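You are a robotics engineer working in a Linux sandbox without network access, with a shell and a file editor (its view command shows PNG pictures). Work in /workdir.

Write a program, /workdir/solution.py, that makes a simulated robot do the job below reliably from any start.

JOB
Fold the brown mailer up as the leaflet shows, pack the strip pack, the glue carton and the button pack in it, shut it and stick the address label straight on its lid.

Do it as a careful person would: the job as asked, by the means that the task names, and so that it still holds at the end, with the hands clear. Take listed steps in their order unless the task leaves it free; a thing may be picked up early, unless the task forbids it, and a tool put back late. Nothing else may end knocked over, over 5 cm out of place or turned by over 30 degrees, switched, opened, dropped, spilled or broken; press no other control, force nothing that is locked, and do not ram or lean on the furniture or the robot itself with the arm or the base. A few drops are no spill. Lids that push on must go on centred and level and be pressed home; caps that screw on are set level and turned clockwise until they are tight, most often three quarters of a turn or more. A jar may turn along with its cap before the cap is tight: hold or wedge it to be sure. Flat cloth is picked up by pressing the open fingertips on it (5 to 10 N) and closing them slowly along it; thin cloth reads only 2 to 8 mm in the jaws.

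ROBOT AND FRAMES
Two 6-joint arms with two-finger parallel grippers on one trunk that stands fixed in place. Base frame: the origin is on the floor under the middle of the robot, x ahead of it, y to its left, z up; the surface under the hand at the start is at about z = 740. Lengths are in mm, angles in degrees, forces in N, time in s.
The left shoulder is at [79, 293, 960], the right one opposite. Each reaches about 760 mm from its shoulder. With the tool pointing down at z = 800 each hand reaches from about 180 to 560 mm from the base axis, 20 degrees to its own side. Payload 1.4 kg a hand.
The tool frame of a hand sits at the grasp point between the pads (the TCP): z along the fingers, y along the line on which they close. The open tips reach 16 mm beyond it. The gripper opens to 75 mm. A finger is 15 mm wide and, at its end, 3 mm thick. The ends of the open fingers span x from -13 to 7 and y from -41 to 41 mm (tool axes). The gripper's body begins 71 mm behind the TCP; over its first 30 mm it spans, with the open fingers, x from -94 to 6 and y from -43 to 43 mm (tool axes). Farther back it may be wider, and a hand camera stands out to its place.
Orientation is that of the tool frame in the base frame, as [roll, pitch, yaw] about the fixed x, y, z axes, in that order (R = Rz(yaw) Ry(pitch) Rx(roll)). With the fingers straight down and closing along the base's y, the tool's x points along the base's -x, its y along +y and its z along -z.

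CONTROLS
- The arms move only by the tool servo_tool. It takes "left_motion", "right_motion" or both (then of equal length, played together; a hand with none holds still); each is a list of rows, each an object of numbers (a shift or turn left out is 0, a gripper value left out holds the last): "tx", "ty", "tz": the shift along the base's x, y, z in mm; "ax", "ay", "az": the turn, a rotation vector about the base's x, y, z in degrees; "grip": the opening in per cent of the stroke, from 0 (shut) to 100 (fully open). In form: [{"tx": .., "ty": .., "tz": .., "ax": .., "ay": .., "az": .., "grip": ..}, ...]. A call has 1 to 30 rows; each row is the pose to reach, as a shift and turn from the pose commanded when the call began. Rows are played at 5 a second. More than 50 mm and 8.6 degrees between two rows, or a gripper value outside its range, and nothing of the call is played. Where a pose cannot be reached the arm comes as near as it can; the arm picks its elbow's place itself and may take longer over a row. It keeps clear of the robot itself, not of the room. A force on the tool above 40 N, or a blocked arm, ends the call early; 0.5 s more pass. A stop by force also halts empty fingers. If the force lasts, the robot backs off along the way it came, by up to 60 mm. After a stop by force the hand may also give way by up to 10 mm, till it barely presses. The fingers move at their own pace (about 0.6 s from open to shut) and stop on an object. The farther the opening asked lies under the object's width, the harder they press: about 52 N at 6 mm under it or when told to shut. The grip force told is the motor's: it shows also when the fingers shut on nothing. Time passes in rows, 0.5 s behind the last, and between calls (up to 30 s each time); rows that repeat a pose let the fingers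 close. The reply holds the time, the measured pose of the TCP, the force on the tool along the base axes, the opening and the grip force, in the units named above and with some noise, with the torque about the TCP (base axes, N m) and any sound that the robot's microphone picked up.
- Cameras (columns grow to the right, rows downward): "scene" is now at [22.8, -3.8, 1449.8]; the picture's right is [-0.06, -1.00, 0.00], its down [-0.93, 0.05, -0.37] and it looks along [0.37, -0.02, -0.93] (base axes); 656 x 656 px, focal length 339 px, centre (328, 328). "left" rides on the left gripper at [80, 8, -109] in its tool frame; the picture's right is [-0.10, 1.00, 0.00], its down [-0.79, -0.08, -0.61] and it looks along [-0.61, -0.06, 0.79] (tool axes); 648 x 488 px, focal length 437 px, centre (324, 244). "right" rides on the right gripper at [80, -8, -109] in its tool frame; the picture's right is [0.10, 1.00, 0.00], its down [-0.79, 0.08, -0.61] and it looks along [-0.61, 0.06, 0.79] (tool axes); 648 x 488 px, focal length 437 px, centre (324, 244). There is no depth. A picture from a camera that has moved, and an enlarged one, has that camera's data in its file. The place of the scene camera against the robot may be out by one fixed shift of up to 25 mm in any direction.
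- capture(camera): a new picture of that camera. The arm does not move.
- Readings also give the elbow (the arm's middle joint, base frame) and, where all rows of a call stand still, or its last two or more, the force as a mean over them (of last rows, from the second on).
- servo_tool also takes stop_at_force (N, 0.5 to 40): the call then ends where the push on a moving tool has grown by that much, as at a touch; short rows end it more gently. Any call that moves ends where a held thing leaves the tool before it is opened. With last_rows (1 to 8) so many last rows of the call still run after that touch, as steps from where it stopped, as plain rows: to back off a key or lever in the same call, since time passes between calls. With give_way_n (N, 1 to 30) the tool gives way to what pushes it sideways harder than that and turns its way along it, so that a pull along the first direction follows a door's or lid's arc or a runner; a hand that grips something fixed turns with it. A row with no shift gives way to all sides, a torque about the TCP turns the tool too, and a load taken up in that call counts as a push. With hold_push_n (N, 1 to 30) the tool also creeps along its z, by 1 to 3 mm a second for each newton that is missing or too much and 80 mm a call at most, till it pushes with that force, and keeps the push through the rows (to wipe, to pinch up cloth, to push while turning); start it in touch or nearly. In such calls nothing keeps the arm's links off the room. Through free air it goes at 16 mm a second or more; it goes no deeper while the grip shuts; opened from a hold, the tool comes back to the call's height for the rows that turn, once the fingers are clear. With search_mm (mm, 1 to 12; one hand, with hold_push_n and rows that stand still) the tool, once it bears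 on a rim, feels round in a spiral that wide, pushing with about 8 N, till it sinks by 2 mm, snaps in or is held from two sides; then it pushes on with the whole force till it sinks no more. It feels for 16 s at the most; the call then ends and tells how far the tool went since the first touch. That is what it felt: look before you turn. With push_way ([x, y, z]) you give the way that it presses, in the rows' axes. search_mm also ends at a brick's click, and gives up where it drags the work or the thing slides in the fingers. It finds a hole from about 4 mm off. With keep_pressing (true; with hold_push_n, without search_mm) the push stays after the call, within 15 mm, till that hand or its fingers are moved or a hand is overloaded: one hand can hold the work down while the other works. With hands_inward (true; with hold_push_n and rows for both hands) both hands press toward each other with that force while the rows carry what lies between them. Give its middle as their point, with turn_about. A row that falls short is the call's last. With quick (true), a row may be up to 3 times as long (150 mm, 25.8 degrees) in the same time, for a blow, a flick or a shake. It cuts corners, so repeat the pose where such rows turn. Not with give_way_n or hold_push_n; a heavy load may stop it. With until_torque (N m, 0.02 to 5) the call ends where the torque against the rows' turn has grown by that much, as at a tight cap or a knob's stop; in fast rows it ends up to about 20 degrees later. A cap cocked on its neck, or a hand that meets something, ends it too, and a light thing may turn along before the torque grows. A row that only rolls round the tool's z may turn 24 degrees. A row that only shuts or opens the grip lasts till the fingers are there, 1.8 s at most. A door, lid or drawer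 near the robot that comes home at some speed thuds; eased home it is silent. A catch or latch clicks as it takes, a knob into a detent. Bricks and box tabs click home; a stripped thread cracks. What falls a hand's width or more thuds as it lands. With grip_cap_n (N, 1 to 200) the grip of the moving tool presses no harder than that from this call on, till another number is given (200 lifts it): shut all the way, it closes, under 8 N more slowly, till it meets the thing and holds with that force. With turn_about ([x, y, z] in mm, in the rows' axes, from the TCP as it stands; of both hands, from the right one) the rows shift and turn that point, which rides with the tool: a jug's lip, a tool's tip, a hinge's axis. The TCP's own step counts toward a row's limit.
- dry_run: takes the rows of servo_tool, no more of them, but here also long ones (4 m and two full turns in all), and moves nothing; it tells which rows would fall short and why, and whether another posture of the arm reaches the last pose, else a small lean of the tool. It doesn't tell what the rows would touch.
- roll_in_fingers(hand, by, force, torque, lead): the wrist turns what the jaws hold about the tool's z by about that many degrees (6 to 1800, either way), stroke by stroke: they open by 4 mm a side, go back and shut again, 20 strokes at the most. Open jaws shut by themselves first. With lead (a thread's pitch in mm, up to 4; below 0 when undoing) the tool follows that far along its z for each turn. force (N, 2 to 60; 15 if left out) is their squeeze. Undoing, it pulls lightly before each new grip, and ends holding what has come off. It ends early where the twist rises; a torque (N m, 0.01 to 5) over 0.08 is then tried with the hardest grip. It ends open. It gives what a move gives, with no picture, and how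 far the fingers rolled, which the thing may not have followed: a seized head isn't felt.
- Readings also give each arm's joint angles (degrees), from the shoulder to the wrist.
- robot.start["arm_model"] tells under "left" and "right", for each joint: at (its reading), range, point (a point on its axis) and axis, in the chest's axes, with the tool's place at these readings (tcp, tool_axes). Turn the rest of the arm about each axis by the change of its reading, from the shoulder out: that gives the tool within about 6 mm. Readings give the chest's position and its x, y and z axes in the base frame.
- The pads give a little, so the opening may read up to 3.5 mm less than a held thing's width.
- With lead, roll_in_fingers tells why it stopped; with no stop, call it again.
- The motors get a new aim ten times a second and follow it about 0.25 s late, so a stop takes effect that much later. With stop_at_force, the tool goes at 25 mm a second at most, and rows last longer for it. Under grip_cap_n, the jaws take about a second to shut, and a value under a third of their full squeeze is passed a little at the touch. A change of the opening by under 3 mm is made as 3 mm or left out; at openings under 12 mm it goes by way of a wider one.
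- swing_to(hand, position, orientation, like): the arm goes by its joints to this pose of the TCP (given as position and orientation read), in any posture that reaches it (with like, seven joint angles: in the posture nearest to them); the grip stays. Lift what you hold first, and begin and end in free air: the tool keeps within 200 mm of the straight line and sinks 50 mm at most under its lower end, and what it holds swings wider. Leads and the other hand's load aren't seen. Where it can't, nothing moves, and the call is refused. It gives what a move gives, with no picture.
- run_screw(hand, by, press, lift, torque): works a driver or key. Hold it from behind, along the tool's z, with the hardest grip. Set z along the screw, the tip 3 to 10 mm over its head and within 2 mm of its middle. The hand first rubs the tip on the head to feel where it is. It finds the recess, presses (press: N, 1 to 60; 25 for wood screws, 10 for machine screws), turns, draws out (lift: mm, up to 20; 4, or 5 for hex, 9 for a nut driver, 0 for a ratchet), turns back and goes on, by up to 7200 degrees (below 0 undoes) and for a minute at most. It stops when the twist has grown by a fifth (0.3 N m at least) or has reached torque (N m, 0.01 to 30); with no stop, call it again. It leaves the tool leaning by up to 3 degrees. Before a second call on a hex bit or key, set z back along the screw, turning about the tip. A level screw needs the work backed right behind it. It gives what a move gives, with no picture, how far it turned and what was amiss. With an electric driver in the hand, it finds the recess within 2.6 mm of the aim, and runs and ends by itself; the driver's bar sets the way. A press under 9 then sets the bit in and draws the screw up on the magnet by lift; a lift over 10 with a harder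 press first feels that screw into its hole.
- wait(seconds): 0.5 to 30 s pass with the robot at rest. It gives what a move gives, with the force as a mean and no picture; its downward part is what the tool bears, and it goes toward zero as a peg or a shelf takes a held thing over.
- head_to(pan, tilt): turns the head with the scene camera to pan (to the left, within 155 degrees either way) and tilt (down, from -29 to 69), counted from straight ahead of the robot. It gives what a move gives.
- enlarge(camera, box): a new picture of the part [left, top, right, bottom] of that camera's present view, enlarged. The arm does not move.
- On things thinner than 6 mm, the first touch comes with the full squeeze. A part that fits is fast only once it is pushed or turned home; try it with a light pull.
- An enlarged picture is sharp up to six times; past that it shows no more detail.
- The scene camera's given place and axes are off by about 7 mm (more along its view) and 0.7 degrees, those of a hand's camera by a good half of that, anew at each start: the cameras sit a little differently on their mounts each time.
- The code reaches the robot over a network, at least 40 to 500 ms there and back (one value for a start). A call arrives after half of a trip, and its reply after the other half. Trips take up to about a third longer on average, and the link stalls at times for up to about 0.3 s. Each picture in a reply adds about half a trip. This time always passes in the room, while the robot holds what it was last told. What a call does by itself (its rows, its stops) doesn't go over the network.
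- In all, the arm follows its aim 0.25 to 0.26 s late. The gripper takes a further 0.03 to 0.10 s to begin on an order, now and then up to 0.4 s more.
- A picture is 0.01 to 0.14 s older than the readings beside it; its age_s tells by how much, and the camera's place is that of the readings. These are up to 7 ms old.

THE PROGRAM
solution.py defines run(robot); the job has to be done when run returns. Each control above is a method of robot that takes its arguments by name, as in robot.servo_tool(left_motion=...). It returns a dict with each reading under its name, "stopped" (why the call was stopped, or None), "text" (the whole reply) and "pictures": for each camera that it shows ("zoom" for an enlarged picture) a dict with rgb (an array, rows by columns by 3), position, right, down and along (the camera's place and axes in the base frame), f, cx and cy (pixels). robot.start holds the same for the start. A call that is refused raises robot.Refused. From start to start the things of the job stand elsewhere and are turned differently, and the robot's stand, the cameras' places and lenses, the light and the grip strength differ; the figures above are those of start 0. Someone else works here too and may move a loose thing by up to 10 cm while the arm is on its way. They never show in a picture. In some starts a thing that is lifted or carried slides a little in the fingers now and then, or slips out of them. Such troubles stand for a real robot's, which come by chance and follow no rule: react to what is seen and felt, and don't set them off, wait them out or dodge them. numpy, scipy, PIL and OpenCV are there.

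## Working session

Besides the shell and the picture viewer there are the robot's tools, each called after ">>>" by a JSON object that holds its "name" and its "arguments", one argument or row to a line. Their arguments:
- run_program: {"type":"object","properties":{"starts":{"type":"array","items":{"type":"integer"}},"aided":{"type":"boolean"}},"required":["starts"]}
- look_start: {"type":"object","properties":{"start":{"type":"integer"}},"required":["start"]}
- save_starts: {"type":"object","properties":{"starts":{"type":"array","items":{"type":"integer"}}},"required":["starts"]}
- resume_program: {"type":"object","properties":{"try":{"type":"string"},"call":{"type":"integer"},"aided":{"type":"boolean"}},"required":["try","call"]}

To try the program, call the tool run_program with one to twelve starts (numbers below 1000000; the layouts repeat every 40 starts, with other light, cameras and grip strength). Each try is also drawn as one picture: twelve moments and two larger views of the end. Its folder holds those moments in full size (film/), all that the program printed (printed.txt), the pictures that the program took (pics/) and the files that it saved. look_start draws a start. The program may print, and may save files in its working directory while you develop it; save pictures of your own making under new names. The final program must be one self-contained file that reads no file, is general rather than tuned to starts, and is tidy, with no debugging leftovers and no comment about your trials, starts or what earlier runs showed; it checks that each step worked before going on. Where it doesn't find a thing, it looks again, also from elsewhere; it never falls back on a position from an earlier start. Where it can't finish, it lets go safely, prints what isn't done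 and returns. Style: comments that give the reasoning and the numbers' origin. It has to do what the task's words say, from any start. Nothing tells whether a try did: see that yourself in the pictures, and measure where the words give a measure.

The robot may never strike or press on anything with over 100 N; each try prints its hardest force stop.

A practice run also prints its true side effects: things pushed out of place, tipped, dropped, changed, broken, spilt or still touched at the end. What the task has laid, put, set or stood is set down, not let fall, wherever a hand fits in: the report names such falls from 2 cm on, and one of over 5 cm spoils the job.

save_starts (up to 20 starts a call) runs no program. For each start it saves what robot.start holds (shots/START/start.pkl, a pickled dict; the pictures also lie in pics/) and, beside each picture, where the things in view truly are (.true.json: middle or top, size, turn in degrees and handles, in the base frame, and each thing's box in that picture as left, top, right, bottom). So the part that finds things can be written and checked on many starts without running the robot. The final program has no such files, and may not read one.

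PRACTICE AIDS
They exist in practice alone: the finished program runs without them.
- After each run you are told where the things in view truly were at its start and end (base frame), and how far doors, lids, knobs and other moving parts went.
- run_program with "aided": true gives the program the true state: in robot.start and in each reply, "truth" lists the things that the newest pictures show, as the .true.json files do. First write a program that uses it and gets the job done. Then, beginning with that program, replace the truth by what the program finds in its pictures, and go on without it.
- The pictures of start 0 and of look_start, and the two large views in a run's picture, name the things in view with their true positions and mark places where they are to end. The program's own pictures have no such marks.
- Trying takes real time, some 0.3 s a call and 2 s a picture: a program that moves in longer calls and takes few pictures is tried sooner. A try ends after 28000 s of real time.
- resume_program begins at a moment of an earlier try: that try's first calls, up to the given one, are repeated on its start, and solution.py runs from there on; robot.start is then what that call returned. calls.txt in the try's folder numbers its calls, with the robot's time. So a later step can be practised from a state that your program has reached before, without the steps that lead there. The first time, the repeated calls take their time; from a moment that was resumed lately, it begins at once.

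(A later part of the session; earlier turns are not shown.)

```bash
cd /workdir && cat src/e_fold.py
```

```text
# ---------------------------------------------------------------- folding

FRONT_GRIPS = [(55, 42), (45, 15)]      # v and sideways lean of a hand that pinches the front wall


def pad(point, fingers, camera, gap, push):
    """Tool pose with the end of that finger at `point` whose inner face looks along `push`."""
    across = tool((0, 0, 0), fingers, camera)[:3, 1]
    return tool(point, fingers, camera, (2, -np.sign(across @ push) * gap / 2, TIP))


def ramp(x, *knots):
    """Piecewise linear in x through the (x, y) knots."""
    return np.interp(x, *zip(*knots))


class Folder(Watcher):

    def on_box(self, side, pose):
        return self.box @ mirrored(side, pose)

    def stroke(self, side, poses, gap=None, force=(0, 0, 0)):
        """Follow poses and forces that are written for the left hand in the mailer's frame."""
        force = np.array(force) * [1, side, 1] @ self.box[:3, :3].T
        self.follow(side, [self.on_box(side, pose) for pose in poses], gap, force)

    def push(self, side, poses, ways, load, most, gap=None, extra=(0, 0, 0), rows=4):
        """A stroke against a crease. The arm is so soft that a newton holds it back by up to 8 mm,
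        so the load along `ways` is learnt from the lag every few rows and made up for."""
        arm, ways = self.arms[side], np.array(ways, float)
        extra, gaps = np.broadcast_to(extra, ways.shape), np.broadcast_to(gap, len(ways))
        for part in np.array_split(np.arange(len(poses)), np.ceil(len(poses) / rows)):
            self.stroke(side, [poses[k] for k in part], gaps[part], load * ways[part] + extra[part])
            way = self.box[:3, :3] @ (ways[part[-1]] * [1, side, 1])
            lag = (carry(self.pose(side), (0, 0, TIP)) - carry(self.actual(side), (0, 0, TIP))) @ way
            load = np.clip(load + 0.8 * lag / arm.give(way), 0, most); tell(self,'load %.1f'%load,side)
        return load

    def slide(self, side, goal, step=5, gap=None, force=(0, 0, 0)):
        force = np.array(force) * [1, side, 1] @ self.box[:3, :3].T
        self.line(side, self.on_box(side, goal), step, gap, force)

    def reach(self, side, goal, gap):
        self.travel(side, self.on_box(side, goal), gap)

    def hold(self, side, u, v, fingers, camera=TO_ROBOT, force=20, gap=0, above=25):
        """Press the card on the table with the fingertips."""
        spot = tool((u, v, CARD), fingers, camera)
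        self.reach(side, raised(spot, above), gap)
        self.slide(side, spot, 8)
        self.bear_down(side, force)
        self.angles['tilt'] = 0

    def hold_floor(self, side):
        self.hold(side, -25, 40, lean(15, 16), TO_ROBOT, 18, above=70); tell(self,'hold',side)

    def let_go(self, side, height=70):
        self.stay(side, rows=1)
        self.line(side, raised(self.pose(side), height), 14)

    def crease_back(self, s, sideways, held, edge=26):
        """No finger gets under the flat lid. So the back wall is held down and the blank's front
        edge is rubbed up with a pad: the crease keeps some 15 degrees, and the lid stands off."""
        radius, gap = FLOOR_U + 139, 60

        def at(a, out=0):
            point = (FLOOR_U - radius * cos(a) - out, edge, radius * sin(a))
            return pad(point, lean(sideways, ramp(a, (0, 8), (42, -17), (52, -16))), OUTWARD, gap, (1, 0, 0))

        def force(a, push, lift):
            return push * np.array([cos(a), -(edge + held) / 245, -sin(a)]) + lift * np.array([sin(a), 0, cos(a)])

        # The pad grips the edge only within 22 degrees, so the holder stands nearly in line.
        self.hold(-s, 116, held, lean(40, 0), TO_ROBOT, 15); tell(self,'hold',-s)
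        self.reach(s, raised(at(0, 10), 25), gap)
        self.slide(s, raised(at(0, 9), 8), 6)
        self.settle(s)
        self.slide(s, at(0, 9), 4, force=(0, 0, -3)); tell(self,'down',s)
        self.stroke(s, [at(0)] * 3, force=[force(0, push, -3) for push in (2, 4, 6)]); tell(self,'push',s)
        rows = [(0, 8, -2), (0, 10, -1)] + [(a, 10.5, min(a / 8, 1.8)) for a in span(2, 52, 2.8)]
        rows += [(a, ramp(a, (35, 3), (50, 7)), 0) for a in span(48, 20, 5)]
        self.stroke(s, [at(row[0]) for row in rows], force=[force(*row) for row in rows]); tell(self,'up',s)
        self.slide(s, at(20, 15), 8); tell(self,'off')
        self.slide(s, raised(at(20, 15), 30), 10)
        self.let_go(-s)
        self.angles.update(back=12, tilt=12)

    def fork(self, back, twist, front=0, drop=0, gap=60):
        """The open hand with one finger under the wing; it rolls with the lid."""
        slope = ramp(back + front, (13, 25), (50, 15), (90, 5), (120, 0), (140, -15))
        t = ramp(back + front, (20, twist[0]), (90, twist[1]))
        fingers = (sin(t) * cos(slope), -cos(t) * cos(slope), -sin(slope))
        return (crease('front', -front) @ crease('back', back) @ crease('lid', self.angles.get('lid', 0))
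                @ pad((205, 112, -drop), fingers, TO_ROBOT, gap, (0, 0, 1)))

    def fork_way(self, twist):
        """Poses beside the wing, level with the gap under it, and in that gap."""
        back = self.angles['back']
        under = self.fork(back, twist, drop=min(138 * sin(back) - 4, 25))
        beside = frame(-70 * under[:3, 2] * (1, 1, 0)) @ under
        return raised(beside, 40), beside, under

    def fork_in(self, s, twist):
        above, beside, under = self.fork_way(twist)
        self.reach(s, above, 60)
        self.slide(s, beside, 10)
        self.slide(s, under, 8); tell(self,'under',s)

    def crease_front(self, s, twist, held):
        """The same for the front wall: it is held down while the blank is lifted by a wing."""
        back = self.angles['back']
        self.hold(-s, -98, held, lean(10, 3), (-0.3, 1, 0), 20, above=75); tell(self,'hold',-s)
        self.fork_in(s, twist)
        arc = span(0, 72, 3)
        # The back crease gives by some 12 degrees under the load.
        self.stroke(s, [self.fork(back + min(a, 12), twist, a) for a in arc], force=[(-sin(a), 0, cos(a)) for a in arc]); tell(self,'tip',s)
        self.stroke(s, [self.fork(back + max(a - 48, 0) / 2, twist, a, max(0, 38 - a)) for a in span(72, 24, 4)]); tell(self,'down',s)
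        # The lid sinks on to the finger as the holder leaves.
        self.slide(s, backed(self.fork(back, twist, 24, 14), 70), 12); tell(self,'out',s)
        self.let_go(-s, 110); tell(self,'free',s)
        self.angles.update(front=32, tilt=back)

    def raise_lid(self, s, twist, held=0, forward=4):
        """Card springs back by four tenths, so the back wall is laid right over. One hand lifts it
        while the floor is held down, then pinches the wing so that the other hand can come behind
        the lid and press it on."""
        def behind(a, out=0, drop=0):
            point = carry(crease('back', a), (160, 85 + out, -drop))
            return tool(point, lean(ramp(a, (100, 55), (150, 25)), forward), TO_ROBOT, (7, 0, TIP))

        self.hold(-s, -35, held, lean(10, 12), (-0.3, 1, 0), 20, above=75); tell(self,'hold',-s)
        self.fork_in(s, twist)
        arc = span(self.angles['back'], 98, 4)
        self.stroke(s, [self.fork(a, twist) for a in arc], force=[(-1.5 * sin(a), 0, 1.5 * cos(a)) for a in arc]); tell(self,'up',s)
        gaps = [48, 36, 24, 12, 0, 0]
        self.stroke(s, [self.fork(98, twist, gap=max(gap, CARD)) for gap in gaps], gaps); tell(self,'pinched %.1f'%self.gap(s),s)
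        self.angles['back'] = 98
        self.let_go(-s)
        self.expect(self.gap(s) > 1, 'the wing is not between the fingers')
        self.reach(-s, behind(140, 110, 30), 0)
        self.stroke(s, [self.fork(a, twist, gap=CARD) for a in span(98, 140, 3)], force=(0, 0, -3)); tell(self,'up',s)
        self.angles['back'] = 135
        self.slide(-s, behind(140, 0, 30), 12)
        self.slide(-s, behind(140), 6, force=(0, 0, -3)); tell(self,'taken',-s)
        self.stay(s, gap=30, rows=3)
        self.slide(s, backed(self.fork(140, twist, drop=13, gap=30), 75), 12); tell(self,'out',s)
        self.stroke(-s, [behind(a) for a in span(140, 176, 4)], force=(0, 0, -3))
        self.stay(-s, force=(0, 0, -8), rows=10); tell(self,'flat',-s)
        self.stroke(-s, [behind(a) for a in span(172, 78, 5)])
        self.angles['back'] = 85
        self.slide(-s, behind(78, 85), 15); tell(self,'out')

    def fold_front(self, s, held, v):
        """The wall's edge rides on a pad until the wall is steeper than the finger; from there
        the fingertip pushes on its face."""
        def at(a, out=0):
            forward = ramp(a, (50, 8), (110, 20))
            down = max(a, 90 - forward)
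            edge = carry(crease('front', a), (-139, v, 0))
            point = edge + min(17, edge[2] - 3) * np.array([cos(down), 0, -sin(down)]) - (out, 0, 0)
            return pad(point, lean(ramp(a, (30, 10), (110, 38)), forward), OUTWARD, gap(a), (1, 0, 0))

        def gap(a):
            return ramp(a, (30, 55), (60, 30))

        def way(a):
            """The force for one newton across the wall; friction cannot lift steeply."""
            aim = max(a + 5, 62)
            return np.array([sin(aim), -0.3 * sin(aim), cos(aim)]) / cos(aim - a)

        first = self.angles['front']
        self.hold(-s, *held, lean(26, 10), (0.1, 1, 0), 19, above=75); tell(self,'hold',-s)
        self.reach(s, raised(at(first, 14), 30), gap(first))
        self.slide(s, at(first, 14), 6)
        self.stroke(s, [at(first)] * 2, force=[1.5 * way(first), 3 * way(first)]); tell(self,'push',s)
        arc = np.r_[span(first, 156, 4), [156] * 4]
        self.push(s, [at(a) for a in arc], [way(a) for a in arc], 3.5, 9, [gap(a) for a in arc])
        self.stroke(s, [at(a) for a in span(150, 72, 6)]); tell(self,'back',s)
        self.angles['front'] = 82
        self.line(s, raised(self.pose(s), 45))
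        self.let_go(-s); tell(self,'free')

    def fold_ear(self, s, wall):
        name, end = (wall + ' ear', LEFT), 1 if wall == 'back' else -1
        self.hold_floor(-s)
        standing = crease(wall, self.angles[wall])

        def way(e):
            return (standing @ crease(name, e))[:3, 2]

        def behind(e, out=0):
            point = carry(standing @ crease(name, e), (end * (FLOOR_U + 28), 150, -5 - out))
            if wall == 'back':
                fingers = lean(ramp(e, (0, 45), (90, 30), (150, 12)), ramp(e, (20, 10), (90, 24), (150, 38)))
                camera = (-1, -ramp(e, (0, 0.2), (70, 1.2), (140, 3)), 0)
            else:
                fingers = lean(ramp(e, (0, 5), (90, 18)), 12)
                camera = (-1, -ramp(e, (0, 2.6), (90, 2), (150, 1.2)), 0)
            return tool(point, fingers, camera)

        first = self.angles.get((name[0], s), 0) - 4
        self.reach(s, backed(behind(first, 22 if wall == 'back' else 14), 60), 0); tell(self,'before',s)
        self.slide(s, behind(first, 22 if wall == 'back' else 14), 10); tell(self,'behind %d'%first,s)
        self.slide(s, behind(first), 10)
        arc = np.r_[span(first, 162, 8), [162] * 3]
        self.push(s, [behind(e) for e in arc], [way(e) for e in arc], 0.8, 3.5)
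        self.stroke(s, [behind(e) for e in span(150, 66, 10)]); tell(self,'back',s)
        self.angles[name[0], s] = 85
        self.slide(s, backed(behind(66, 5), 70), 14); tell(self,'out',s)
        self.let_go(-s)

    def straighten_back(self, s):
        """A wall that leans out lifts its ears into the way of the roll. The front wall is held
        upright; the back wall is pushed there, and the crease's friction keeps it so."""
        def behind(a, out=0):
            return tool(carry(crease('back', a), (FLOOR_U + 150, 142, -8 - out)), lean(52, 24), TO_ROBOT)

        first = self.angles['back'] - 5
        self.reach(s, backed(behind(first, 15), 45), 0); tell(self,'before',s)
        self.slide(s, behind(first, 15), 13)
        arc = np.r_[span(first, 98, 4), [98] * 2]
        self.push(s, [behind(a) for a in arc], [crease('back', a)[:3, 2] for a in arc], 0.8, 2)
        self.slide(s, behind(80, 8), 8); tell(self,'back',s)
        self.slide(s, backed(behind(80, 12), 55), 14); tell(self,'out',s)
        self.angles['back'] = 88

    def front_grip(self, angle, v, sideways):
        return crease('front', angle) @ tool((-FLOOR_U - 45, v, CARD / 2), (cos(sideways), -sin(sideways), 0), OUTWARD)

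    def take_front(self, s, how):
        """Pinch the front wall and set it upright."""
        grip = self.front_grip(self.angles['front'], *how)
        self.reach(s, raised(backed(grip, 20), 35), 40)
        self.slide(s, grip, 12)
        self.squeeze(s, 200); tell(self,'gripped %.1f'%self.gap(s),s)
        self.expect(1 < self.gap(s) < 4.5, 'the front wall is not between the fingers')
        self.slide(s, self.front_grip(89, *how), force=(0, 0, -3))
        self.angles['front'] = 88

    def hold_front(self, s, how):
        self.take_front(s, how)
        self.bear_down(s, 16)
        self.go_by_holder()

    def go_by_holder(self):
        """The front wall goes where the hand that pinches it truly is."""
        meant, actual = (carry(inv(self.box) @ pose, (2, 0, TIP + 45))
                         for pose in (self.pose(self.holder[0]), self.actual(self.holder[0])))
        self.box = self.box @ frame(((actual - meant)[0], 0, 0))

    def push_ears(self, s):
        """An ear that stands out would catch on the rising side wall: both are pushed in."""
        def at(v):
            return tool((0, v, 40), lean(48, 6), OUTWARD)

        self.reach(s, raised(at(142), 50), 62)
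        self.slide(s, at(142), 12)
        self.slide(s, at(90), 9, force=(0, -1.2, 0)); tell(self,'ears',s)
        self.slide(s, at(130), 12)
        self.slide(s, raised(at(140), 50), 14); tell(self,'off',s)
        self.angles.update({('front ear', s): 87, ('back ear', s): 87})

    def raise_side(self, s, how, forward):
        """The other hand tips the box back, so that a finger gets under the side's three panels.
        They are raised until the walls stop them. A push across their end then breaks the first
        crease of the narrow top, which must give before the second or the tabs miss their slots."""
        side, top = ('outer', LEFT), ('top', LEFT)

        def gap(a):
            return ramp(a, (100, 40), (150, 56))

        def at(a):
            outer, steep = min(a, 90), min(a + 30, 85)
            edge = carry(crease(side, outer) @ crease(top, a - outer), (-42, 258, 0))
            # The nearer to the top's two creases the push, the more surely the first one gives.
            depth = ramp(a, (30, 21), (60, 28), (90, 42))
            point = edge - depth * np.array([0, cos(max(a, steep)), sin(max(a, steep))])
            return pad(point, lean(90 - steep, ramp(a, (12, forward), (70, 22))), TO_ROBOT, gap(a), (0, -1, 0))

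        def tipped(a):
            return crease('back', -a) @ self.front_grip(89 - 0.6 * a, *how)

        # A fingertip that touched the table on its way in would jam there.
        under = raised(at(12), -3)
        self.stay(-s)
        self.angles['tilt'] = 21
        self.stroke(-s, [tipped(a) for a in span(3, 21, 3)]); tell(self,'tipped',-s)
        self.settle(-s); tell(self,'settled',-s)
        self.reach(s, frame((0, 36, 35)) @ under, gap(12))
        self.slide(s, frame((0, 36, 0)) @ under, 10); tell(self,'beside',s)
        self.slide(s, under, 8); tell(self,'under',s)
        self.stroke(-s, [tipped(a) for a in span(18, 0, 3)], force=(0, 0, -3))
        self.bear_down(-s, 16); tell(self,'down',-s)
        self.go_by_holder()
        self.angles['tilt'] = 0
        for arc, load, most in ((span(12, 92, 5), 1.0, 3), (span(97, 157, 5), 3.8, 5.2)):
            self.push(s, [at(a) for a in arc], [(0, -sin(a), cos(a)) for a in arc], load, most, [gap(a) for a in arc])
        eased = crease(side, -50) @ at(122)
        self.stroke(s, [blend(at(157), eased, share) for share in np.linspace(0, 1, 10)], gap(122)); tell(self,'eased',s)
        self.slide(s, backed(eased, 62), 14); tell(self,'off',s)
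        self.angles.update({('outer', s): 38, ('top', s): 32})

    def astride(self, v, z, gap, forward=38, sideways=0):
        """The hand over a side wall, its inner fingertip at v and z."""
        return pad((ramp(forward, (22, -5), (38, 18)), v, z), lean(sideways, forward), TO_ROBOT, gap, (0, 1, 0))

    def roll(self, s):
        """The inner finger takes the inner wall round and down, keeping well away from its end;
        then the jaws close on both walls low down, which draws the tabs over the floor."""
        # v and z of the inner fingertip, gap, forward and sideways lean, force along v and z
        way = np.array([(195, 84, 30, 22, 20, 0, 0), (160, 92, 55, 22, 20, -1, 0),
                        (122, 102, 75, 22, 15, -2, 0), (92, 106, 75, 22, 5, -2, -1.5),
                        (70, 97, 75, 22, 0, -2, -3), (60, 77, 75, 22, 0, -1.2, -3.5),
                        (62, 56, 75, 24, 0, 0, -3.5), (72, 38, 68, 30, 0, 1, -3.5),
                        (78, 21, 50, 36, 0, 0.5, -3), (86, 15, 30, 38, 0, 0.3, -2), (98, 14, 14, 38, 0, 0, -1.5)])
        self.reach(s, raised(self.astride(*way[0, :5]), 50), 30)
        self.slide(s, self.astride(*way[0, :5]), 10); tell(self,'beside',s)
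        rows = np.vstack([np.linspace(a, b, 5)[1:] for a, b in zip(way, way[1:])])
        for part in np.array_split(rows, 5):
            self.stroke(s, [self.astride(*row[:5]) for row in part], part[:, 2],
                        np.c_[0 * part[:, 0], part[:, 5:]]); tell(self,'v%d z%d'%tuple(part[-1,:2]),s)

    def seat(self, s):
        """The tabs are over their slots when the jaws read 8.9 to 9.8 mm, but the pads' friction holds
        them up. So the palm presses on the wall's ridge, and the jaws open while it does."""
        heard = self.clicks
        for grip in (24, 200, 15, 35):
            if self.clicks == heard:
                self.stay(s, rows=1)
                self.squeeze(s, grip, 5); tell(self,'gap %.1f %.0fN'%(self.gap(s),self.reading[self.arms[s].name+'_grasp_force']),s)
                self.stay(s, gap=[0] * 4 + [14] * 4, force=[(0, 0, -min(8 * row, 25)) for row in range(1, 9)], rows=8); tell(self,'pressed',s)
        self.stay(s, rows=1)
        # An inner wall that has not locked springs back and could hook the finger.
        gap = 30 if self.clicks > heard else 75
        if self.clicks > heard:
            self.locked = (*self.locked, s)
        self.stay(s, gap=gap, rows=3); tell(self,'open',s)
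        self.slide(s, raised(self.astride(105 - gap / 2, 14, gap), 80), 10); tell(self,'out',s)
        self.angles.update({('outer', s): 90, ('top', s): 81, ('inner', s): 99})

    def fold_side(self, s, how, forward):
        self.hold_front(-s, how)
        if self.angles.get(('outer', s), 0) < 25:
            self.push_ears(s)
            self.raise_side(s, how, forward)
            self.look(('outer', s), ('top', s), ('inner', s))
            self.expect(self.angles['outer', s] > 25, 'the side wall has not risen')
        if not self.locked:
            self.straighten_back(s)
        self.roll(s)
        # A front wall that is held too far in would wedge the inner wall.
        self.leave_wall(-s)
        self.seat(s)

    def take_wall(self, s, how):
        forward, u = how
        grip = tool((u, 105, 45), lean(0, forward), TO_ROBOT)
        self.reach(s, raised(backed(grip, 20), 35), 34)
        self.slide(s, grip, 12)
        self.squeeze(s, 200); tell(self,'gripped %.1f'%self.gap(s),s)
        self.expect(6 < self.gap(s) < 12, 'the side wall is not between the fingers')

    def leave_wall(self, s):
        self.stay(s, rows=1)
        self.stay(s, gap=34, rows=2)
        self.line(s, raised(backed(self.pose(s), 20), 35), 14)

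    def lid_frame(self, angle=None):
        return crease('back', self.angles['back']) @ crease('lid', self.angles.get('lid', 0) if angle is None else angle)

    def fold_tuck(self, s, how, slant):
        """The flap is pinched and turned to the front. It is left springy, for its push on the
        front wall is what keeps the lid shut."""
        def pinch(angle, lid):
            grip = tool((303, 52, CARD / 2), (-sin(slant), -cos(slant), 0), (-1, 0, 0))
            return self.lid_frame(lid) @ crease('tuck', angle - lid) @ grip

        self.hold_front(-s, how)
        lid = self.angles.get('lid', 0)
        now = lid + self.angles.get('tuck', 0)
        # The wrist cannot point straight down so high up: the hand comes already tilted.
        first = max(now, 15)
        start = frame(pinch(now, lid)[:3, 3], pinch(first, lid)[:3, :3])
        self.reach(s, backed(start, 60), 50)
        self.settle(s)
        self.slide(s, start, 12)
        self.stroke(s, [blend(start, pinch(first, lid), k / 5) for k in range(1, 6)], [40, 28, 16, 0, 0])
        self.squeeze(s, 200, 2); tell(self,'pinched %.1f'%self.gap(s),s)
        self.expect(self.gap(s) > 1, 'the tuck flap is not between the fingers')
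        # The lid is held back, or its own crease would give instead.
        for part in np.array_split(span(first, 84, 5)[1:], 2):
            self.stroke(s, [pinch(a, ramp(a, (first, lid), (84, -7))) for a in part], force=(2.5, 0, 0)); tell(self,'t%d'%part[-1],s)
        self.stroke(s, [pinch(a, 0) for a in span(78, 46, 7)]); tell(self,'eased',s)
        self.angles.update(lid=0, tuck=46)
        self.stay(s, gap=36, rows=2)
        self.slide(s, backed(pinch(46, 0), 60), 14); tell(self,'off',s)
        self.leave_wall(-s)

    def fold_wing(self, s, how, slant):
        lid = self.lid_frame()
        self.hold_front(-s, how)

        def at(v, ahead, gap):
            return lid @ pad((203, v, CARD + ahead), (-sin(slant), -cos(slant), 0), (-1, 0, 0), gap, (0, 0, -1))

        def swung(e):
            return at(97.6 + 50 * cos(e) + 3 * sin(e), 50 * sin(e) - ramp(e, (0, 8), (90, 0)), gap(e))

        def gap(e):
            return ramp(e, (20, 10), (85, 75), (120, 70), (135, 48))

        self.reach(s, backed(at(148, -22, 10), 55), 10)
        self.slide(s, at(148, -22, 10), 12); tell(self,'behind',s)
        arc = span(0, 135, 7)
        ways = [lid[:3, :3] @ (0, -sin(e), cos(e)) for e in arc]
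        self.push(s, [swung(e) for e in arc], ways, 1.5, 5, [gap(e) for e in arc])
        gaps = [40, 31, 22, 14, 6]
        self.stroke(s, [at(v, g - 6, g) for v, g in zip((64, 62, 61, 60, 60), gaps)], gaps[:-1] + [0], (0, -1.5, 0))
        self.squeeze(s, 200); tell(self,'gap %.1f'%self.gap(s),s)
        self.stay(s, rows=10)
        self.stroke(s, [at(v, n, g) for v, n, g in ((62, 20, 34), (68, 42, 60), (82, 54, 72), (105, 54, 72))], [34, 60, 72, 72]); tell(self,'opened',s)
        self.angles['wing', s] = 95
        self.slide(s, backed(at(110, 54, 72), 40), 14); tell(self,'off',s)
        self.leave_wall(-s)

    def lean_on_wall(self, s, forward):
        """Hold the box down by a side wall's ridge, from outside the way of lid and wings."""
        spot = tool((-5, 101, LID_TOP), lean(52, forward), TO_ROBOT)
        self.reach(s, raised(backed(spot, 25), 25), 0)
        self.slide(s, raised(spot, 14), 8)
        self.settle(s)
        self.line(s, raised(self.pose(s), self.box[2, 3] + spot[2, 3] - self.actual(s)[2, 3] - 3), 5); tell(self,'on wall',s)
        self.bear_down(s, 20); tell(self,'hold',s)
        self.expect(carry(self.actual(s), (0, 0, TIP))[2] > self.box[2, 3] + 60, 'the fingers have missed the side wall')

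    def shut(self, s, forward, v, sideways):
        """The flap's end passes inside the front wall only when it is bent by over 105 degrees.
        A fingertip that pushes it toward the lid's hinge bends both creases. Then the jaws take the
        corner of lid and flap and carry it in, and the other fingertip presses the lid down."""
        def on_lid(lid):
            return carry(self.lid_frame(lid), (LID_END - 42, v, 0))

        def clamp(lid, tuck, out=42, wider=0):
            front = carry(self.lid_frame(lid) @ crease('tuck', tuck), (LID_END + out, v, 0))
            across = on_lid(lid) - front
            pitch = max(np.degrees(np.arctan2(across[2], across[0])), ramp(lid + tuck, (45, 24), (130, 8)))
            gap = min(norm(across) + wider, 75)
            return pad(front, lean(sideways, pitch), OUTWARD, gap, (1, 0, 0)), gap

        def pressing(lid):
            return pad(on_lid(lid), lean(sideways, 12), OUTWARD, 75, (-1, 0, 0))

        def toward_hinge(lid, force):
            return force * np.array([sin(lid), 0, -cos(lid)])

        self.lean_on_wall(-s, forward)
        # The fingertip slips by some 10 mm while the flap is still steep.
        way = np.linspace((self.angles.get('lid', 0), self.angles['tuck'], 52, 10), (42, 110, 42, 10), 19)
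        way = np.vstack([way, [way[-1]] * 3])
        pose, gap = clamp(*way[0])
        self.reach(s, raised(pose, 35), gap)
        self.slide(s, raised(pose, 15), 8)
        offset = (inv(self.box) @ self.settle(s) @ self.box)[:3, 3] * (1, s, 1)
        self.slide(s, frame(offset) @ pose, 6); tell(self,'touch',s)
        for rows in way[1:].reshape(-1, 3, 4):
            poses, gaps = zip(*[clamp(*row) for row in rows])
            self.stroke(s, [frame(offset) @ pose for pose in poses], gaps,
                        [toward_hinge(lid, ramp(tuck - way[0, 1], (0, 1), (30, 4))) for lid, tuck, *_ in rows])
            lag = (poses[-1] - mirrored(s, inv(self.box) @ self.actual(s))) @ (0, 0, TIP, 1)
            offset = np.clip(offset + 0.6 * lag[:3], -20, 20); tell(self,'%d %d lag %s off %s'%(*rows[-1,:2],lag[:3],offset))
        self.squeeze(s, 8, 7); tell(self,'clamped %.1f %.1f'%(self.gap(s),self.reading[self.arms[s].name+'_grasp_force']),s)
        arc = span(45, 68, 3)
        for arc in np.array_split(arc,3): self.stroke(s, [frame(offset / 2) @ clamp(lid, 112)[0] for lid in arc], force=[toward_hinge(lid, 3.5) for lid in arc]); tell(self,'lid %d gap %.1f'%(arc[-1],self.gap(s)),s)
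        self.stroke(s, [blend(clamp(68, 112)[0], pressing(70), k / 5) for k in range(1, 6)], np.linspace(self.gap(s), 75, 6)[1:],
                    [(push, 0, -3) for push in (2.5, 1.5, 0.5, 0, 0)]); tell(self,'opened',s)
        self.stay(-s, rows=1)
        self.line(-s, raised(backed(self.pose(-s), 40), 20), 12); tell(self,'alone',s)
        self.stroke(s, [pressing(a) for a in span(73, 90, 3)], force=(0, 0, -4)); tell(self,'down',s)
        self.stay(s, force=(0, 0, -10), rows=4); tell(self,'pressed',s)
        self.let_go(s, 100); tell(self,'off',s)
        self.angles.update(lid=90, tuck=88)
```

```bash
cd /workdir && cat src/h_plan.py src/k_job.py src/x_dev.py dev/f1.py
```

```text
# ---------------------------------------------------------------- choosing where a step is done

def ways(step, *choices):
    """Every way of calling a step with one value from each of the choices."""
    return [partial(lambda values, rig: step(rig, *values), values) for values in product(*choices)]


class Rehearsal(Packer):
    """Goes through a step without the robot and notes, in the mailer's frame, where the hands go."""

    def __init__(self, rig, step):
        self.robot, self.reading = None, rig.reading
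        self.arms = {side: copy(arm) for side, arm in rig.arms.items()}
        self.box, self.angles = np.eye(4), dict(rig.angles)
        self.locked, self.stuck = rig.locked, rig.stuck
        self.hands = {}     # side: (pose, gap, force)
        self.notes = []     # (side, hands, angles)
        step(self)

    def pose(self, side):
        return self.hands[side][0]

    actual = pose

    def follow(self, side, poses, gap=None, force=(0, 0, 0)):
        gaps, forces = np.broadcast_to(gap, len(poses)), np.broadcast_to(force, (len(poses), 3))
        for pose, width, push in zip(poses, gaps, forces):
            self.hands[side] = (pose, self.hands[side][1] if width is None else width, push)
            # Poses near to one that is noted add nothing, unless a stroke ends there.
            near = (15, 4) if pose is poses[-1] else (30, 10)
            if all(rows_needed(pose, hands[side][0], *near) > 1 or norm(push - hands[side][2]) > 6
                   or hands.get(-side) is not self.hands.get(-side) for s, hands, _ in self.notes if s == side):
                self.notes.append((side, dict(self.hands), dict(self.angles)))

    def travel(self, side, goal, gap):
        self.follow(side, [goal], gap)

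    def stay(self, side, gap=None, force=(0, 0, 0), rows=2):
        self.follow(side, [self.pose(side)] * rows, gap, force)

    def park(self, *sides):
        for side in sides:
            self.hands.pop(side, None)

    def skip(self, *_, **__):
        pass

    squeeze = look = expect = pick = take_label = skip

    def gap(self, side):
        return self.hands[side][1] if side in self.hands else 36


class Planner(Packer):

    def margins(self, note, places):
        """For each place of the mailer, the millimetres to spare at this moment of a rehearsal."""
        side, hands, angles = note
        margins, true, ordered = {}, {}, {}
        for s, (pose, gap, force) in hands.items():
            arm = self.arms[s]
            q, miss = arm.solve(places @ pose)
            wound = q + arm.wind(q, places[:, :3, :3] @ force)
            true[s], ordered[s] = arm.balls(q, gap), arm.balls(wound, gap, as_read=True)
            if s == side:
                beyond = np.minimum(wound - arm.limits[0], arm.limits[1] - wound).min(1)
                margins['joints'] = np.minimum(arm.slack(q, miss), 3 * beyond + 12)
        centres, radii = true[side]
        margins.update({name: gap - 10 for name, gap in self.surroundings(centres, radii).items()})
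        wrist = (centres[:, -12:] - places[:, None, :3, 3]) @ places[:, :3, :3]
        margins['wrist'] = from_mailer(wrist, radii[-12:], angles)
        # The robot itself refuses commands that come too near its plate or its other arm.
        margins['commanded plate'] = from_plate(*ordered[side]) - 18
        if len(hands) == 2:
            margins['arm'] = between(*true.values()) - 10
            margins['commanded arm'] = between(*ordered.values()) - 28
        return margins

    def spare(self, notes, places, least=-10):
        """The least margin of a whole rehearsal at each place; hopeless places drop out early."""
        spare = np.full(len(places), np.inf)
        for k in np.random.default_rng(0).permutation(len(notes)):
            alive = np.flatnonzero(spare > least)
            if len(alive):
                worst = np.min(list(self.margins(notes[k], places[alive]).values()), 0)
                spare[alive] = np.minimum(spare[alive], worst)
        return spare

    def clearance(self, places):
        """Of the mailer in these places from the things round it."""
        angles = self.angles if self.angles.get('back', 0) > 45 else {}
        points = np.vstack([carry(pose, at_height(along_edges(PANELS[name][3], 20)[0], 0))
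                            for name, pose in panel_frames(np.eye(4), angles).items()])
        points = points @ places[:, :3, :3].transpose(0, 2, 1) + places[:, None, :3, 3]
        return np.min([np.hypot(on_map(distances, points), np.maximum(points[..., 2] - top, 0)).min(1)
                       for distances, top in self.obstacles.values()], 0)

    def within_reach(self):
        """A grid of places round the mailer's, their clearance, and in how many steps over the grid
        the mailer can be slid there without touching anything."""
        x, y = self.box[:2, 3]
        turns = np.arange(-130, 131, 4) - 2
        turns = turns[(np.abs(yaw_of(self.box) + turns) < 36) | (turns * (yaw_of(self.box) + turns) <= 0)]
        xs, ys = (np.arange(-n, n + 1) * step for n, step in ((15, 10), (22, 15)))
        xs, ys = xs[np.abs(x + xs - 385) < 105], ys[np.abs(y + ys) < 270]
        xs, ys = np.union1d(xs, 0), np.union1d(ys, 0)
        places = np.array([[[flat(0, 0, yaw_of(self.box) + a)]] for a in turns]) + np.array(
            [[frame((x + dx, y + dy, 0)) - np.eye(4) for dy in ys] for dx in xs])
        clear = np.array([self.clearance(layer.reshape(-1, 4, 4)) for layer in places]).reshape(places.shape[:3])
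        reached = (turns == 0)[:, None, None] & (xs == 0)[:, None] & (ys == 0)
        free = clear >= min(10, clear[reached][0])
        steps = np.where(reached, 0, np.inf)
        for count in range(1, 60):
            reached = binary_dilation(reached, np.ones((3, 3, 3))) & free
            steps[reached & np.isinf(steps)] = count
        return places, clear, steps

    def choose(self, ways):
        """The way of doing a step and the mailer's place for it: (way, places to pass through)."""
        rehearsals = [Rehearsal(self, way).notes for way in ways]
        here = [self.spare(notes, self.box[None], -np.inf)[0] for notes in rehearsals]
        # The mailer drifts in some steps, so it needs room round it too.
        best = (min(max(here), self.clearance(self.box[None])[0] - 18) + 8, ways[np.argmax(here)], None); self.why=(int(best[0]-8),)
        if best[0] < 11:
            places, clear, steps = self.within_reach()
            sparse = np.zeros(steps.shape, bool)
            sparse[::2, ::2, ::2] = True
            cells = np.argwhere(sparse & np.isfinite(steps) & (np.abs(places[..., 1, 0]) < sin(34)))
            index = tuple(cells.T)
            # Short ways are better, and so is the middle, where most steps can be done.
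            cost = (0.2 * steps[index] + norm(places[index][:, :2, 3] - (400, 0), axis=1) / 40
                    + 10 * np.abs(places[index][:, 1, 0]))
            for way, notes in zip(ways, rehearsals):
                spare = np.minimum(self.spare(notes, places[index], max(best[0], -10)), clear[index] - 18)
                score = np.minimum(spare, 18 + spare / 10) - cost + cost.min()
                if score.max() > best[0]:
                    best = (score.max(), way, cells[score.argmax()]); self.why=(int(max(here)),int(spare[score.argmax()]))
        route = []
        cell = best[2]
        while cell is not None and steps[tuple(cell)] > 0:
            route.insert(0, places[tuple(cell)])
            near = np.argwhere(steps == steps[tuple(cell)] - 1)
            near = near[np.abs(near - cell).max(1) == 1]
            cell = near[np.argmax(np.minimum(clear[tuple(near.T)], 30) - norm(near - np.argwhere(steps == 0), axis=1))]
        return best[1], route

    def bring(self, ways):
        """Choose the way of doing a step, and slide the mailer to where that can be done."""
        way, route = self.choose(ways)
        notes = Rehearsal(self, way).notes
        enough, arrived = self.spare(notes, route[-1][None], -np.inf)[0] - 6 if route else None, 0
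        for _ in range(8 if route else 0):
            # Straight legs of 110 mm and 30 degrees at most, as far along the route as is free.
            least = min(10, *self.clearance(np.array([self.box, *route]))) - 3
            for k, goal in enumerate(route[1:]):
                leg = np.array([blend(self.box, goal, share) for share in np.linspace(0, 1, 8)])
                if rows_needed(self.box, goal, 110, 30) > 1 or self.clearance(leg).min() < least:
                    route = route[k:]
                    break
            else:
                route = route[-1:]
            self.shift(route[0]) or self.drag(route[0])
            self.park(*SIDES)
            self.look(); print('   leg',np.r_[route[0][:2,3],yaw_of(route[0])],np.r_[self.box[:2,3],yaw_of(self.box)])
            spare = min(self.spare(notes, self.box[None], -np.inf)[0], self.clearance(self.box[None])[0] - 12)
            # The nearer the place is, the less is asked of it: short slides hardly move the card.
            arrived += len(route) == 1
            if spare > min(enough, 14 - 5 * arrived) or len(route) == 1 and rows_needed(self.box, route[0], 7, 2) == 1:
                break
        return way

    def shift(self, goal):
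        """Slide the mailer by one of its walls, if one stands and a hand can reach it."""
        free = [s for s in self.locked if self.angles.get(('wing', s), 0) < 20]
        grips = ways(Folder.take_front, SIDES, [*FRONT_GRIPS, (30, 0)]) + ways(Folder.take_wall, free, [(22, -5), (35, -15)])
        if self.angles.get('front', 0) < 55 or self.angles.get('lid', 0) > 30:
            return False
        spare = [self.spare(Rehearsal(self, grip).notes, np.array([self.box, goal]), -np.inf).min() for grip in grips]
        if max(spare) < -3:
            return False
        take = grips[np.argmax(spare)]
        take(self)
        side = take.args[0][0]; print('   shift',take.args[0],int(max(spare)))
        grip, self.box = inv(self.box) @ self.pose(side), goal
        self.line(side, goal @ grip, 12)
        self.settle(side)
        self.leave_wall(side)
        return True

    def drag(self, goal, press=10):
        """Slide the mailer under the fingertips of both hands, on the spots that suit best."""
        # The card follows the fingers only after some 8 mm, and then by nine tenths of their way.
        count = rows_needed(self.box, goal, 8, 2.5)
        shares = np.linspace(0, 1.1 + 1 / count, count + 2)
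        self.angles['tilt'] = 0
        way = [blend(self.box, goal, share) for share in shares]
        shut = self.angles.get('lid', 0) > 84
        level = [(pose, PANELS[name][3]) for name, pose in panel_frames(np.eye(4), self.angles).items()
                 if abs(pose[2, 2]) > cos(6)]

        def on_card(place, point):
            around = carry(inv(place), point) + at_height(rectangle(24, 24), 0)
            return np.min([slab_distance(*panel, CARD, around) for panel in level], 0).max() < 5

        def fingertip(side, point):
            forward = ramp(point[0], (380, 10), (620, 40))
            return mirrored(side, tool(point * (1, side, 1), lean(28 if shut else 5, forward), (-0.3, 1, 0)))

        spots = product((-25, 0, 25), [76], [LID_TOP]) if shut else product((-100, -30, 0, 105, 205), (60, 150, 220), [CARD])
        spots = [np.multiply(spot, (1, s, 1)) for spot in spots for s in SIDES]
        spots = np.array([spot for spot in spots
                          if on_card(self.box, carry(self.box, spot)) and on_card(goal, carry(way[-1], spot))])
        self.expect(len(spots), 'the mailer has no level part to slide it by')
        worth, balls = {}, {}
        for side, arm in self.arms.items():
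            worth[side] = np.full(len(spots), 25.0)
            for place, fingers in ((self.box, self.box), (goal, way[-1])):
                poses = np.array([fingertip(side, point) for point in carry(fingers, spots)])
                notes = [(side, {side: (inv(place) @ pose, 0, np.array([0, 0, -press]))}, self.angles) for pose in poses]
                centres, radii = balls[side, place is goal] = arm.balls(arm.solve(poses)[0], 0)
                # All of the hand but its fingertips must be clear of the mailer as well.
                worth[side] = np.min([worth[side], [self.spare([note], place[None], -np.inf)[0] for note in notes],
                                      from_mailer(carry(inv(place), centres[:, radii > 5]), radii[radii > 5], self.angles) - 3], 0)
        pairs = np.array(list(product(range(len(spots)), repeat=2)))
        apart = np.min([between(*((balls[side, end][0][picks], balls[side, end][1]) for side, picks in zip(SIDES, pairs.T)))
                        for end in (False, True)], 0)
        # Spots far apart steer the turn best.
        score = (np.min([worth[LEFT][pairs[:, 0]], worth[RIGHT][pairs[:, 1]], apart - 45], 0)
                 + np.minimum(norm(spots[pairs[:, 0]] - spots[pairs[:, 1]], axis=1), 300) / 30)
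        self.expect(score.max() > 0, 'the hands cannot reach the mailer to slide it')
        paths = [[fingertip(side, carry(place, spot)) for place in way]
                 for side, spot in zip(SIDES, spots[pairs[score.argmax()]])]; print('   spots',spots[pairs[score.argmax()]].ravel(),int(score.max()))
        for side, path in zip(SIDES, paths):
            self.travel(side, raised(path[0], 45), 0)
            self.line(side, path[0], 8)
            self.stay(side, force=(0, 0, -press))
        # The table's friction is about 0.45.
        forces = [[press * (0.45 * unit((path[-1] - path[0])[:3, 3]) - (0, 0, 1))] for path in paths]
        self.play(SIDES, [self.arms[side].solve(path[1:])[0] for side, path in zip(SIDES, paths)], force=forces)
        self.box = goal
        self.play(SIDES, [self.arms[side].solve([raised(path[-1], z) for z in (0, 10, 20, 35)])[0]
                          for side, path in zip(SIDES, paths)])


# ---------------------------------------------------------------- the job

TRIES = 4


class Job(Planner):

    def withdraw(self):
        """After a mishap: let go, and back away along the fingers and upward."""
        for side, arm in self.arms.items():
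            if self.pose(side)[2, 3] < TABLE + 250 and rows_needed(self.pose(side), self.parked(side), 60, 30) > 1:
                try:
                    self.stay(side, gap=None if len(arm.load) else max(self.gap(side), 24), rows=3)
                    self.play(side, arm.solve([raised(backed(self.pose(side), 10 * k), 8 * k) for k in range(1, 7)])[0])
                except Failed as trouble:
                    print('While backing away:', trouble)

    def work(self, what, done, creases, step, *choices):
        """Do a step until the scene camera shows it done."""
        for _ in range(TRIES):
            if done():
                return
            try:
                way = self.bring(ways(step, *choices)); print('==',self.reading['t'],what,way.args[0],self.why)
                way(self)
            except Failed as trouble:
                print(f'{what}: {trouble}'); dev_trouble(self)
                self.withdraw()
            self.park(*SIDES)
            self.look(*creases)
        self.expect(done(), f'{what} did not work')

    def bend(self, name, least, step, *choices):
        self.work(f'Folding {name}', lambda: self.angles.get(name, 0) > least, [name], step, *choices)

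    def start(self):
        """The blank is the measure for the calibration, so it must not have been moved meanwhile."""
        for _ in range(3):
            try:
                fit = self.calibrate(self.survey()); print('   calibrated',self.reading['t'],np.percentile(np.abs(fit),[50,90,100]))
                measured = self.box
                self.look()
                self.expect(rows_needed(measured, self.box, 7, 2) == 1, 'the mailer was moved')
                break
            except Failed as trouble:
                print('Calibrating:', trouble)
        else:
            raise Failed('the arms could not be calibrated')
        self.picture()
        self.map_obstacles()
        for name in PACKS:
            self.search_pack(name)

    def fold(self):
        twists = [(10, -28), (15, -45)]
        self.bend('back', 7, Folder.crease_back, SIDES, (12, 19), (-5, 10))
        self.bend('front', 9, Folder.crease_front, SIDES, twists[:1], (0, 25))
        self.bend('back', 65, Folder.raise_lid, SIDES, twists, (0, 20), (4, 14))
        self.bend('front', 65, Folder.fold_front, SIDES, [(18, 57), (10, 75)], [72])
        for s, wall in product(SIDES, ('back', 'front')):
            self.bend((wall + ' ear', s), 65, Folder.fold_ear, [s], [wall])
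        for s in SIDES:
            self.work('Rolling a side wall', lambda: s in self.locked, [('outer', s), ('top', s), ('inner', s)],
                      Folder.fold_side, [s], [(55, 42)], (8, 20))

    def pack(self):
        # These tilts and rolls keep the hand clear of the walls and the lid.
        for name, tilt, rolls in zip(PACKS, (-21, -5, 10), ((5, 24), (0, 30), (14, 24))):
            roll = np.clip(self.grasp(name)[3], *rolls)
            self.work(f'Packing the {name}', partial(self.packed, name), [], Packer.put_in, [name], [tilt], [roll, 17])

    def close(self):
        for s in SIDES:
            self.bend(('wing', s), 80, Folder.fold_wing, [s], FRONT_GRIPS, [22])
        self.bend('tuck', 30, Folder.fold_tuck, SIDES, FRONT_GRIPS, (40, 55))
        self.work('Shutting the lid', lambda: self.angles['lid'] > 84 and self.angles['tuck'] > 75, ['lid', 'tuck'],
                  Folder.shut, SIDES, (10, 28), [-10], (15, 25))
        self.angles.update(lid=90, tuck=88)

    def labelled(self):
        """Whether the label is seen on the lid; notes where."""
        lid = carry(self.box, at_height(rectangle(220, 300), LID_TOP))
        seen = self.spot_label(self.picture(around=lid), TABLE + LID_TOP, self.box, 90)
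        if seen is not None:
            self.stuck = inv(self.box) @ seen; print('label',self.stuck[:2,3],yaw_of(self.stuck))
        return seen is not None

    def stick_label(self):
        self.work('Laying the label on', self.labelled, [], Packer.lay_label)
        self.bring(ways(Packer.press_label, SIDES, (20, 35)))(self)
        self.park(*SIDES)


# ================= development hooks (not part of the final program)
import pickle, os, re
JOB=[None]; WALL0=time.time(); WALL=3600
np.set_printoptions(precision=1,suppress=True,linewidth=200)
TN={'front wall':'front','back wall':'back','lid':'lid','tuck flap':'tuck'}
for _s,_n in ((1,'left'),(-1,'right')):
    for _a,_b in (('front ear','front ear'),('back ear','back ear'),('lid wing','wing'),('outer wall','outer'),('wall top','top'),('inner wall','inner')): TN[_n+' '+_a]=(_b,_s)
def short(k): return k if isinstance(k,str) else 'LR'[k[1]<0]+''.join(w[:1 if ' ' in k[0] else 3] for w in k[0].split())
def truth_state(truth):
    d={t['name'].replace('brown mailer','').strip():t for t in truth or []}; ang={TN[k]:t['now'] for k,t in d.items() if k in TN}
    A=[];B=[]
    if '' in d: A.append((0,0)); B.append(d['']['centre'][:2])
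    for k,t in d.items():
        if k in TN and PANELS[TN[k]][0]=='floor': A.append(PANELS[TN[k]][1]); B.append(t['pivot'][:2])
    if len(A)<2: return None,ang,d
    A=np.array(A,float)@[1,1j]; B=np.array(B,float)@[1,1j]; r=np.sum((B-B.mean())*np.conj(A-A.mean())); r/=abs(r); c=B.mean()-r*A.mean()
    return flat(c.real,c.imag,np.degrees(np.angle(r))),ang,d
def tell(job,label='',side=None,off=(2,0,16)):
    if type(job.robot).__name__ in('Fake','NoneType'): return
    M,ang,d=truth_state(job.reading.get('truth')); last=job.__dict__.setdefault('told',{}); s=''
    if side: s=str(job.box[:3,:3].T@(carry(job.actual(side),off)-carry(job.pose(side),off)))
    if job.holder: s+=' F%.0f'%norm(job.reading[job.arms[job.holder[0]].name+'_force'])
    if M is not None:
        p=np.r_[M[:2,3],yaw_of(M),d.get('',{}).get('tilt',0)]
        if np.abs(p-last.get('p',1e3)).max()>1: s+=' box'+str(p); last['p']=p
    for k,a in ang.items():
        if abs(a-last.get(k,0))>1.5: s+=' %s=%.0f'%(short(k),a); last[k]=a
    TELL.append('%.0f %s %s'%(job.reading['t'],label,s))
STATES={}; BIG={}
def keep(job):
    JOB[0]=job
    if 't' in job.reading:
        st={k:v for k,v in job.__dict__.items() if k not in('robot','reading','overview','obstacles') and not callable(v)}
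        big=(job.__dict__.get('overview'),dict(job.obstacles)); key=(id(big[0]),*[id(v) for v in big[1].values()]); BIG.setdefault(key,big)
        STATES[job.reading['t']]=(pickle.dumps(st),BIG[key])
def _play(self,*a,_p=Rig.play,**k):
    "play" in self.__dict__ or keep(self)
    try: return _p(self,*a,**k)
    finally:
        "play" in self.__dict__ or keep(self)
Rig.play=_play
def _send(self,goals,_s=Rig.send,**k):
    od={s:sum(a.ordered) for s,a in self.arms.items()}
    if time.time()-WALL0>WALL and type(self.robot).__name__!='Fake': raise RuntimeError('wall time')
    try: return _s(self,goals,**k)
    finally:
        note_truth(self)
        if 'left_force' in self.reading: self.devi=[(od[s]-a.joints(self.reading)).round().astype(int).tolist() for s,a in self.arms.items()]+[np.round(self.reading[a.name+'_force']).astype(int).tolist() for a in self.arms.values()]
        for l in self.reading.get('text','').split('\n'):
            if re.search('sound|heard|click|thud|left the tool|short by|stopped|Stopped',l): TELL.append('  !! %s %s'%(self.reading['t'],l[:330 if 'short by' in l else 110]))
Rig.send=_send
def back(robot,run,t=None,cls=None):
    import glob
    S=pickle.load(open(glob.glob('/workdir/runs/%s*/states.pkl'%run)[0],'rb')); t=robot.start['t'] if type(robot).__name__!='Fake' else t or max(S)
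    k=max(x for x in S if x<t+.6); assert t-k<2.5 or type(robot).__name__=="Fake",(k,t)
    cls=cls or Job; job=cls.__new__(cls); job.__dict__.update(pickle.loads(S[k][0])); job.overview,job.obstacles=S[k][1][0],dict(S[k][1][1]); job.robot=robot; job.reading=robot.start; [setattr(a,'ordered',(a.ordered,0)) for a in job.arms.values() if not isinstance(a.ordered,tuple)]; job.told={}; JOB[0]=job; return job
import sys as _sys
for _c in [v for v in list(globals().values()) if isinstance(v,type) and v.__module__==__name__]:
    _c.__module__='sol'
_m=type(_sys)('sol'); _m.__dict__.update(globals()); _sys.modules['sol']=_m
def run(robot):
    import traceback
    try: trial(robot)
    except Exception as e:
        print('FAILED',repr(e),[f.lineno for f in traceback.extract_tb(e.__traceback__)][1:])
        if 'stopped' in repr(e): print(JOB[0].reading['stopped'],[l for l in JOB[0].reading['text'].split('\n') if not re.match(r'(left|right)_(pos|ori|ft|el|gr|fin)|chest|head|t:',l)])
    if JOB[0]: keep(JOB[0])
    pickle.dump(STATES,open('states.pkl','wb')); open('tell.txt','w').write('\n'.join(TELL)); print('cpu %.0f mem %d'%(time.process_time(),__import__('resource').getrusage(0).ru_maxrss/1024))
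def thing(job,name):
    for t in job.reading.get('truth') or []:
        if t['name']==name: return t
def told(job,name):
    t=thing(job,name); print('   ',name,t and (t['centre'],t['size'],t['yaw'],t.get('tilt'),t.get('foot_top_z')))
def zoom(job,point,half=45):
    if type(job.robot).__name__ in('Fake','NoneType'): return
    p=job.__dict__.get('scene') or job.robot.capture(camera='scene')['pictures']['scene']; job.scene={k:v for k,v in p.items() if k!='rgb'}
    c=np.array([p['right'],p['down'],p['along']])@(np.array(point)-p['position']); u,v=c[:2]/c[2]*p['f']+[p['cx'],p['cy']]
    job.reading=dict(job.reading,truth=job.robot.enlarge(camera='scene',box=[int(u-half),int(v-half),int(u+half),int(v+half)]).get('truth'))
LOOKS=[]; TELL=[]
def note_truth(job):
    M,ang,d=truth_state(job.reading.get('truth')); T=job.__dict__.setdefault('true',dict(M=None,angles={},when={}))
    T['angles'].update(ang); T['when'].update({k:job.reading['t'] for k in ang})
    if M is None and '' in d:
        N=flat(*d['']['centre'][:2],d['']['yaw']+90)
        if T['M'] is None or rows_needed(T['M'],N,2.5,1.2)>1: M=N
    if M is not None: T['M']=M; T['tilt']=d.get('',{}).get('tilt',0)
def dev_trouble(job): print('   ',job.reading['t'],(job.reading.get('stopped') or '')[:75],job.__dict__.get('devi'),[l[:150] for l in job.reading.get('text','').split('\n') if 'short' in l][:1])
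def _print(*a,_p=print,**k):
    TELL.append(' '.join(map(str,a))); str(a[0]).startswith(('   ','==')) or _p(*a,**k)
print=_print
def checked_look(job,*creases,_l=Watcher.look):
    if type(job.robot).__name__ in('Fake','NoneType'): return
    got=[]; rb=job.robot; pics=[]; before=(job.box,dict(job.angles)); seen=job.seen
    class R:
        def enlarge(s,**k): got.append(rb.enlarge(**k)); return got[-1]
    def picture(**k): pics.append(Eyes.picture(job,**k)); return pics[-1]
    job.robot=R(); job.picture=picture
    try: _l(job,*creases)
    finally:
        job.robot=rb; del job.picture; shot=got[-1]['pictures']['zoom']; p=pics[-1]
        job.reading=dict(job.reading,truth=got[-1].get('truth')); note_truth(job); M,ang=job.true['M'],job.true['angles']; s=''
        if M is not None:
            if not hasattr(job,'offset'): job.offset=job.box@inv(M)
            d=inv(job.offset@M)@job.box
            if rows_needed(np.eye(4),d,4,1.5)>1: s+=' OFF'+str(np.r_[d[:2,3],yaw_of(d)])
            s+=''.join(' %s:%.0f/%.0f'%(short(k),job.angles[k],a) for k,a in ang.items() if abs(a-job.angles[k])>8 and job.reading['t']-job.true['when'][k]<1 and k[0] not in('top','inner'))
        with open('looks.pks','ab') as f: pickle.dump(dict(t=job.reading['t'],creases=creases,before=before,seen=seen,locked=job.locked,box=job.box,angles=dict(job.angles),true=job.true,pose=p.pose,clear=cv2.imencode('.png',(255*p.clear).astype('u1'))[1],
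            shot=dict(shot,rgb=cv2.imencode('.jpg',shot['rgb'],[1,97])[1]),card=job.cards[None]),f)
    print('   %.0f'%job.reading['t'],np.r_[job.box[:2,3],yaw_of(job.box)].round(),' '.join('%s=%.0f'%(short(k),a) for k,a in job.angles.items() if abs(a-seen.get(k,0))>4 or k in creases),s,'mis%s'%np.round(1000*np.array(job.misfit)) if max(job.misfit)>.01 else '')
Watcher.look=checked_look
def trial(robot):
    job=Job(robot); job.start(); job.fold(); job.pack(); job.close(); job.stick_label(); told(job,'address label'); print('ALL DONE')
TRIES=3
```

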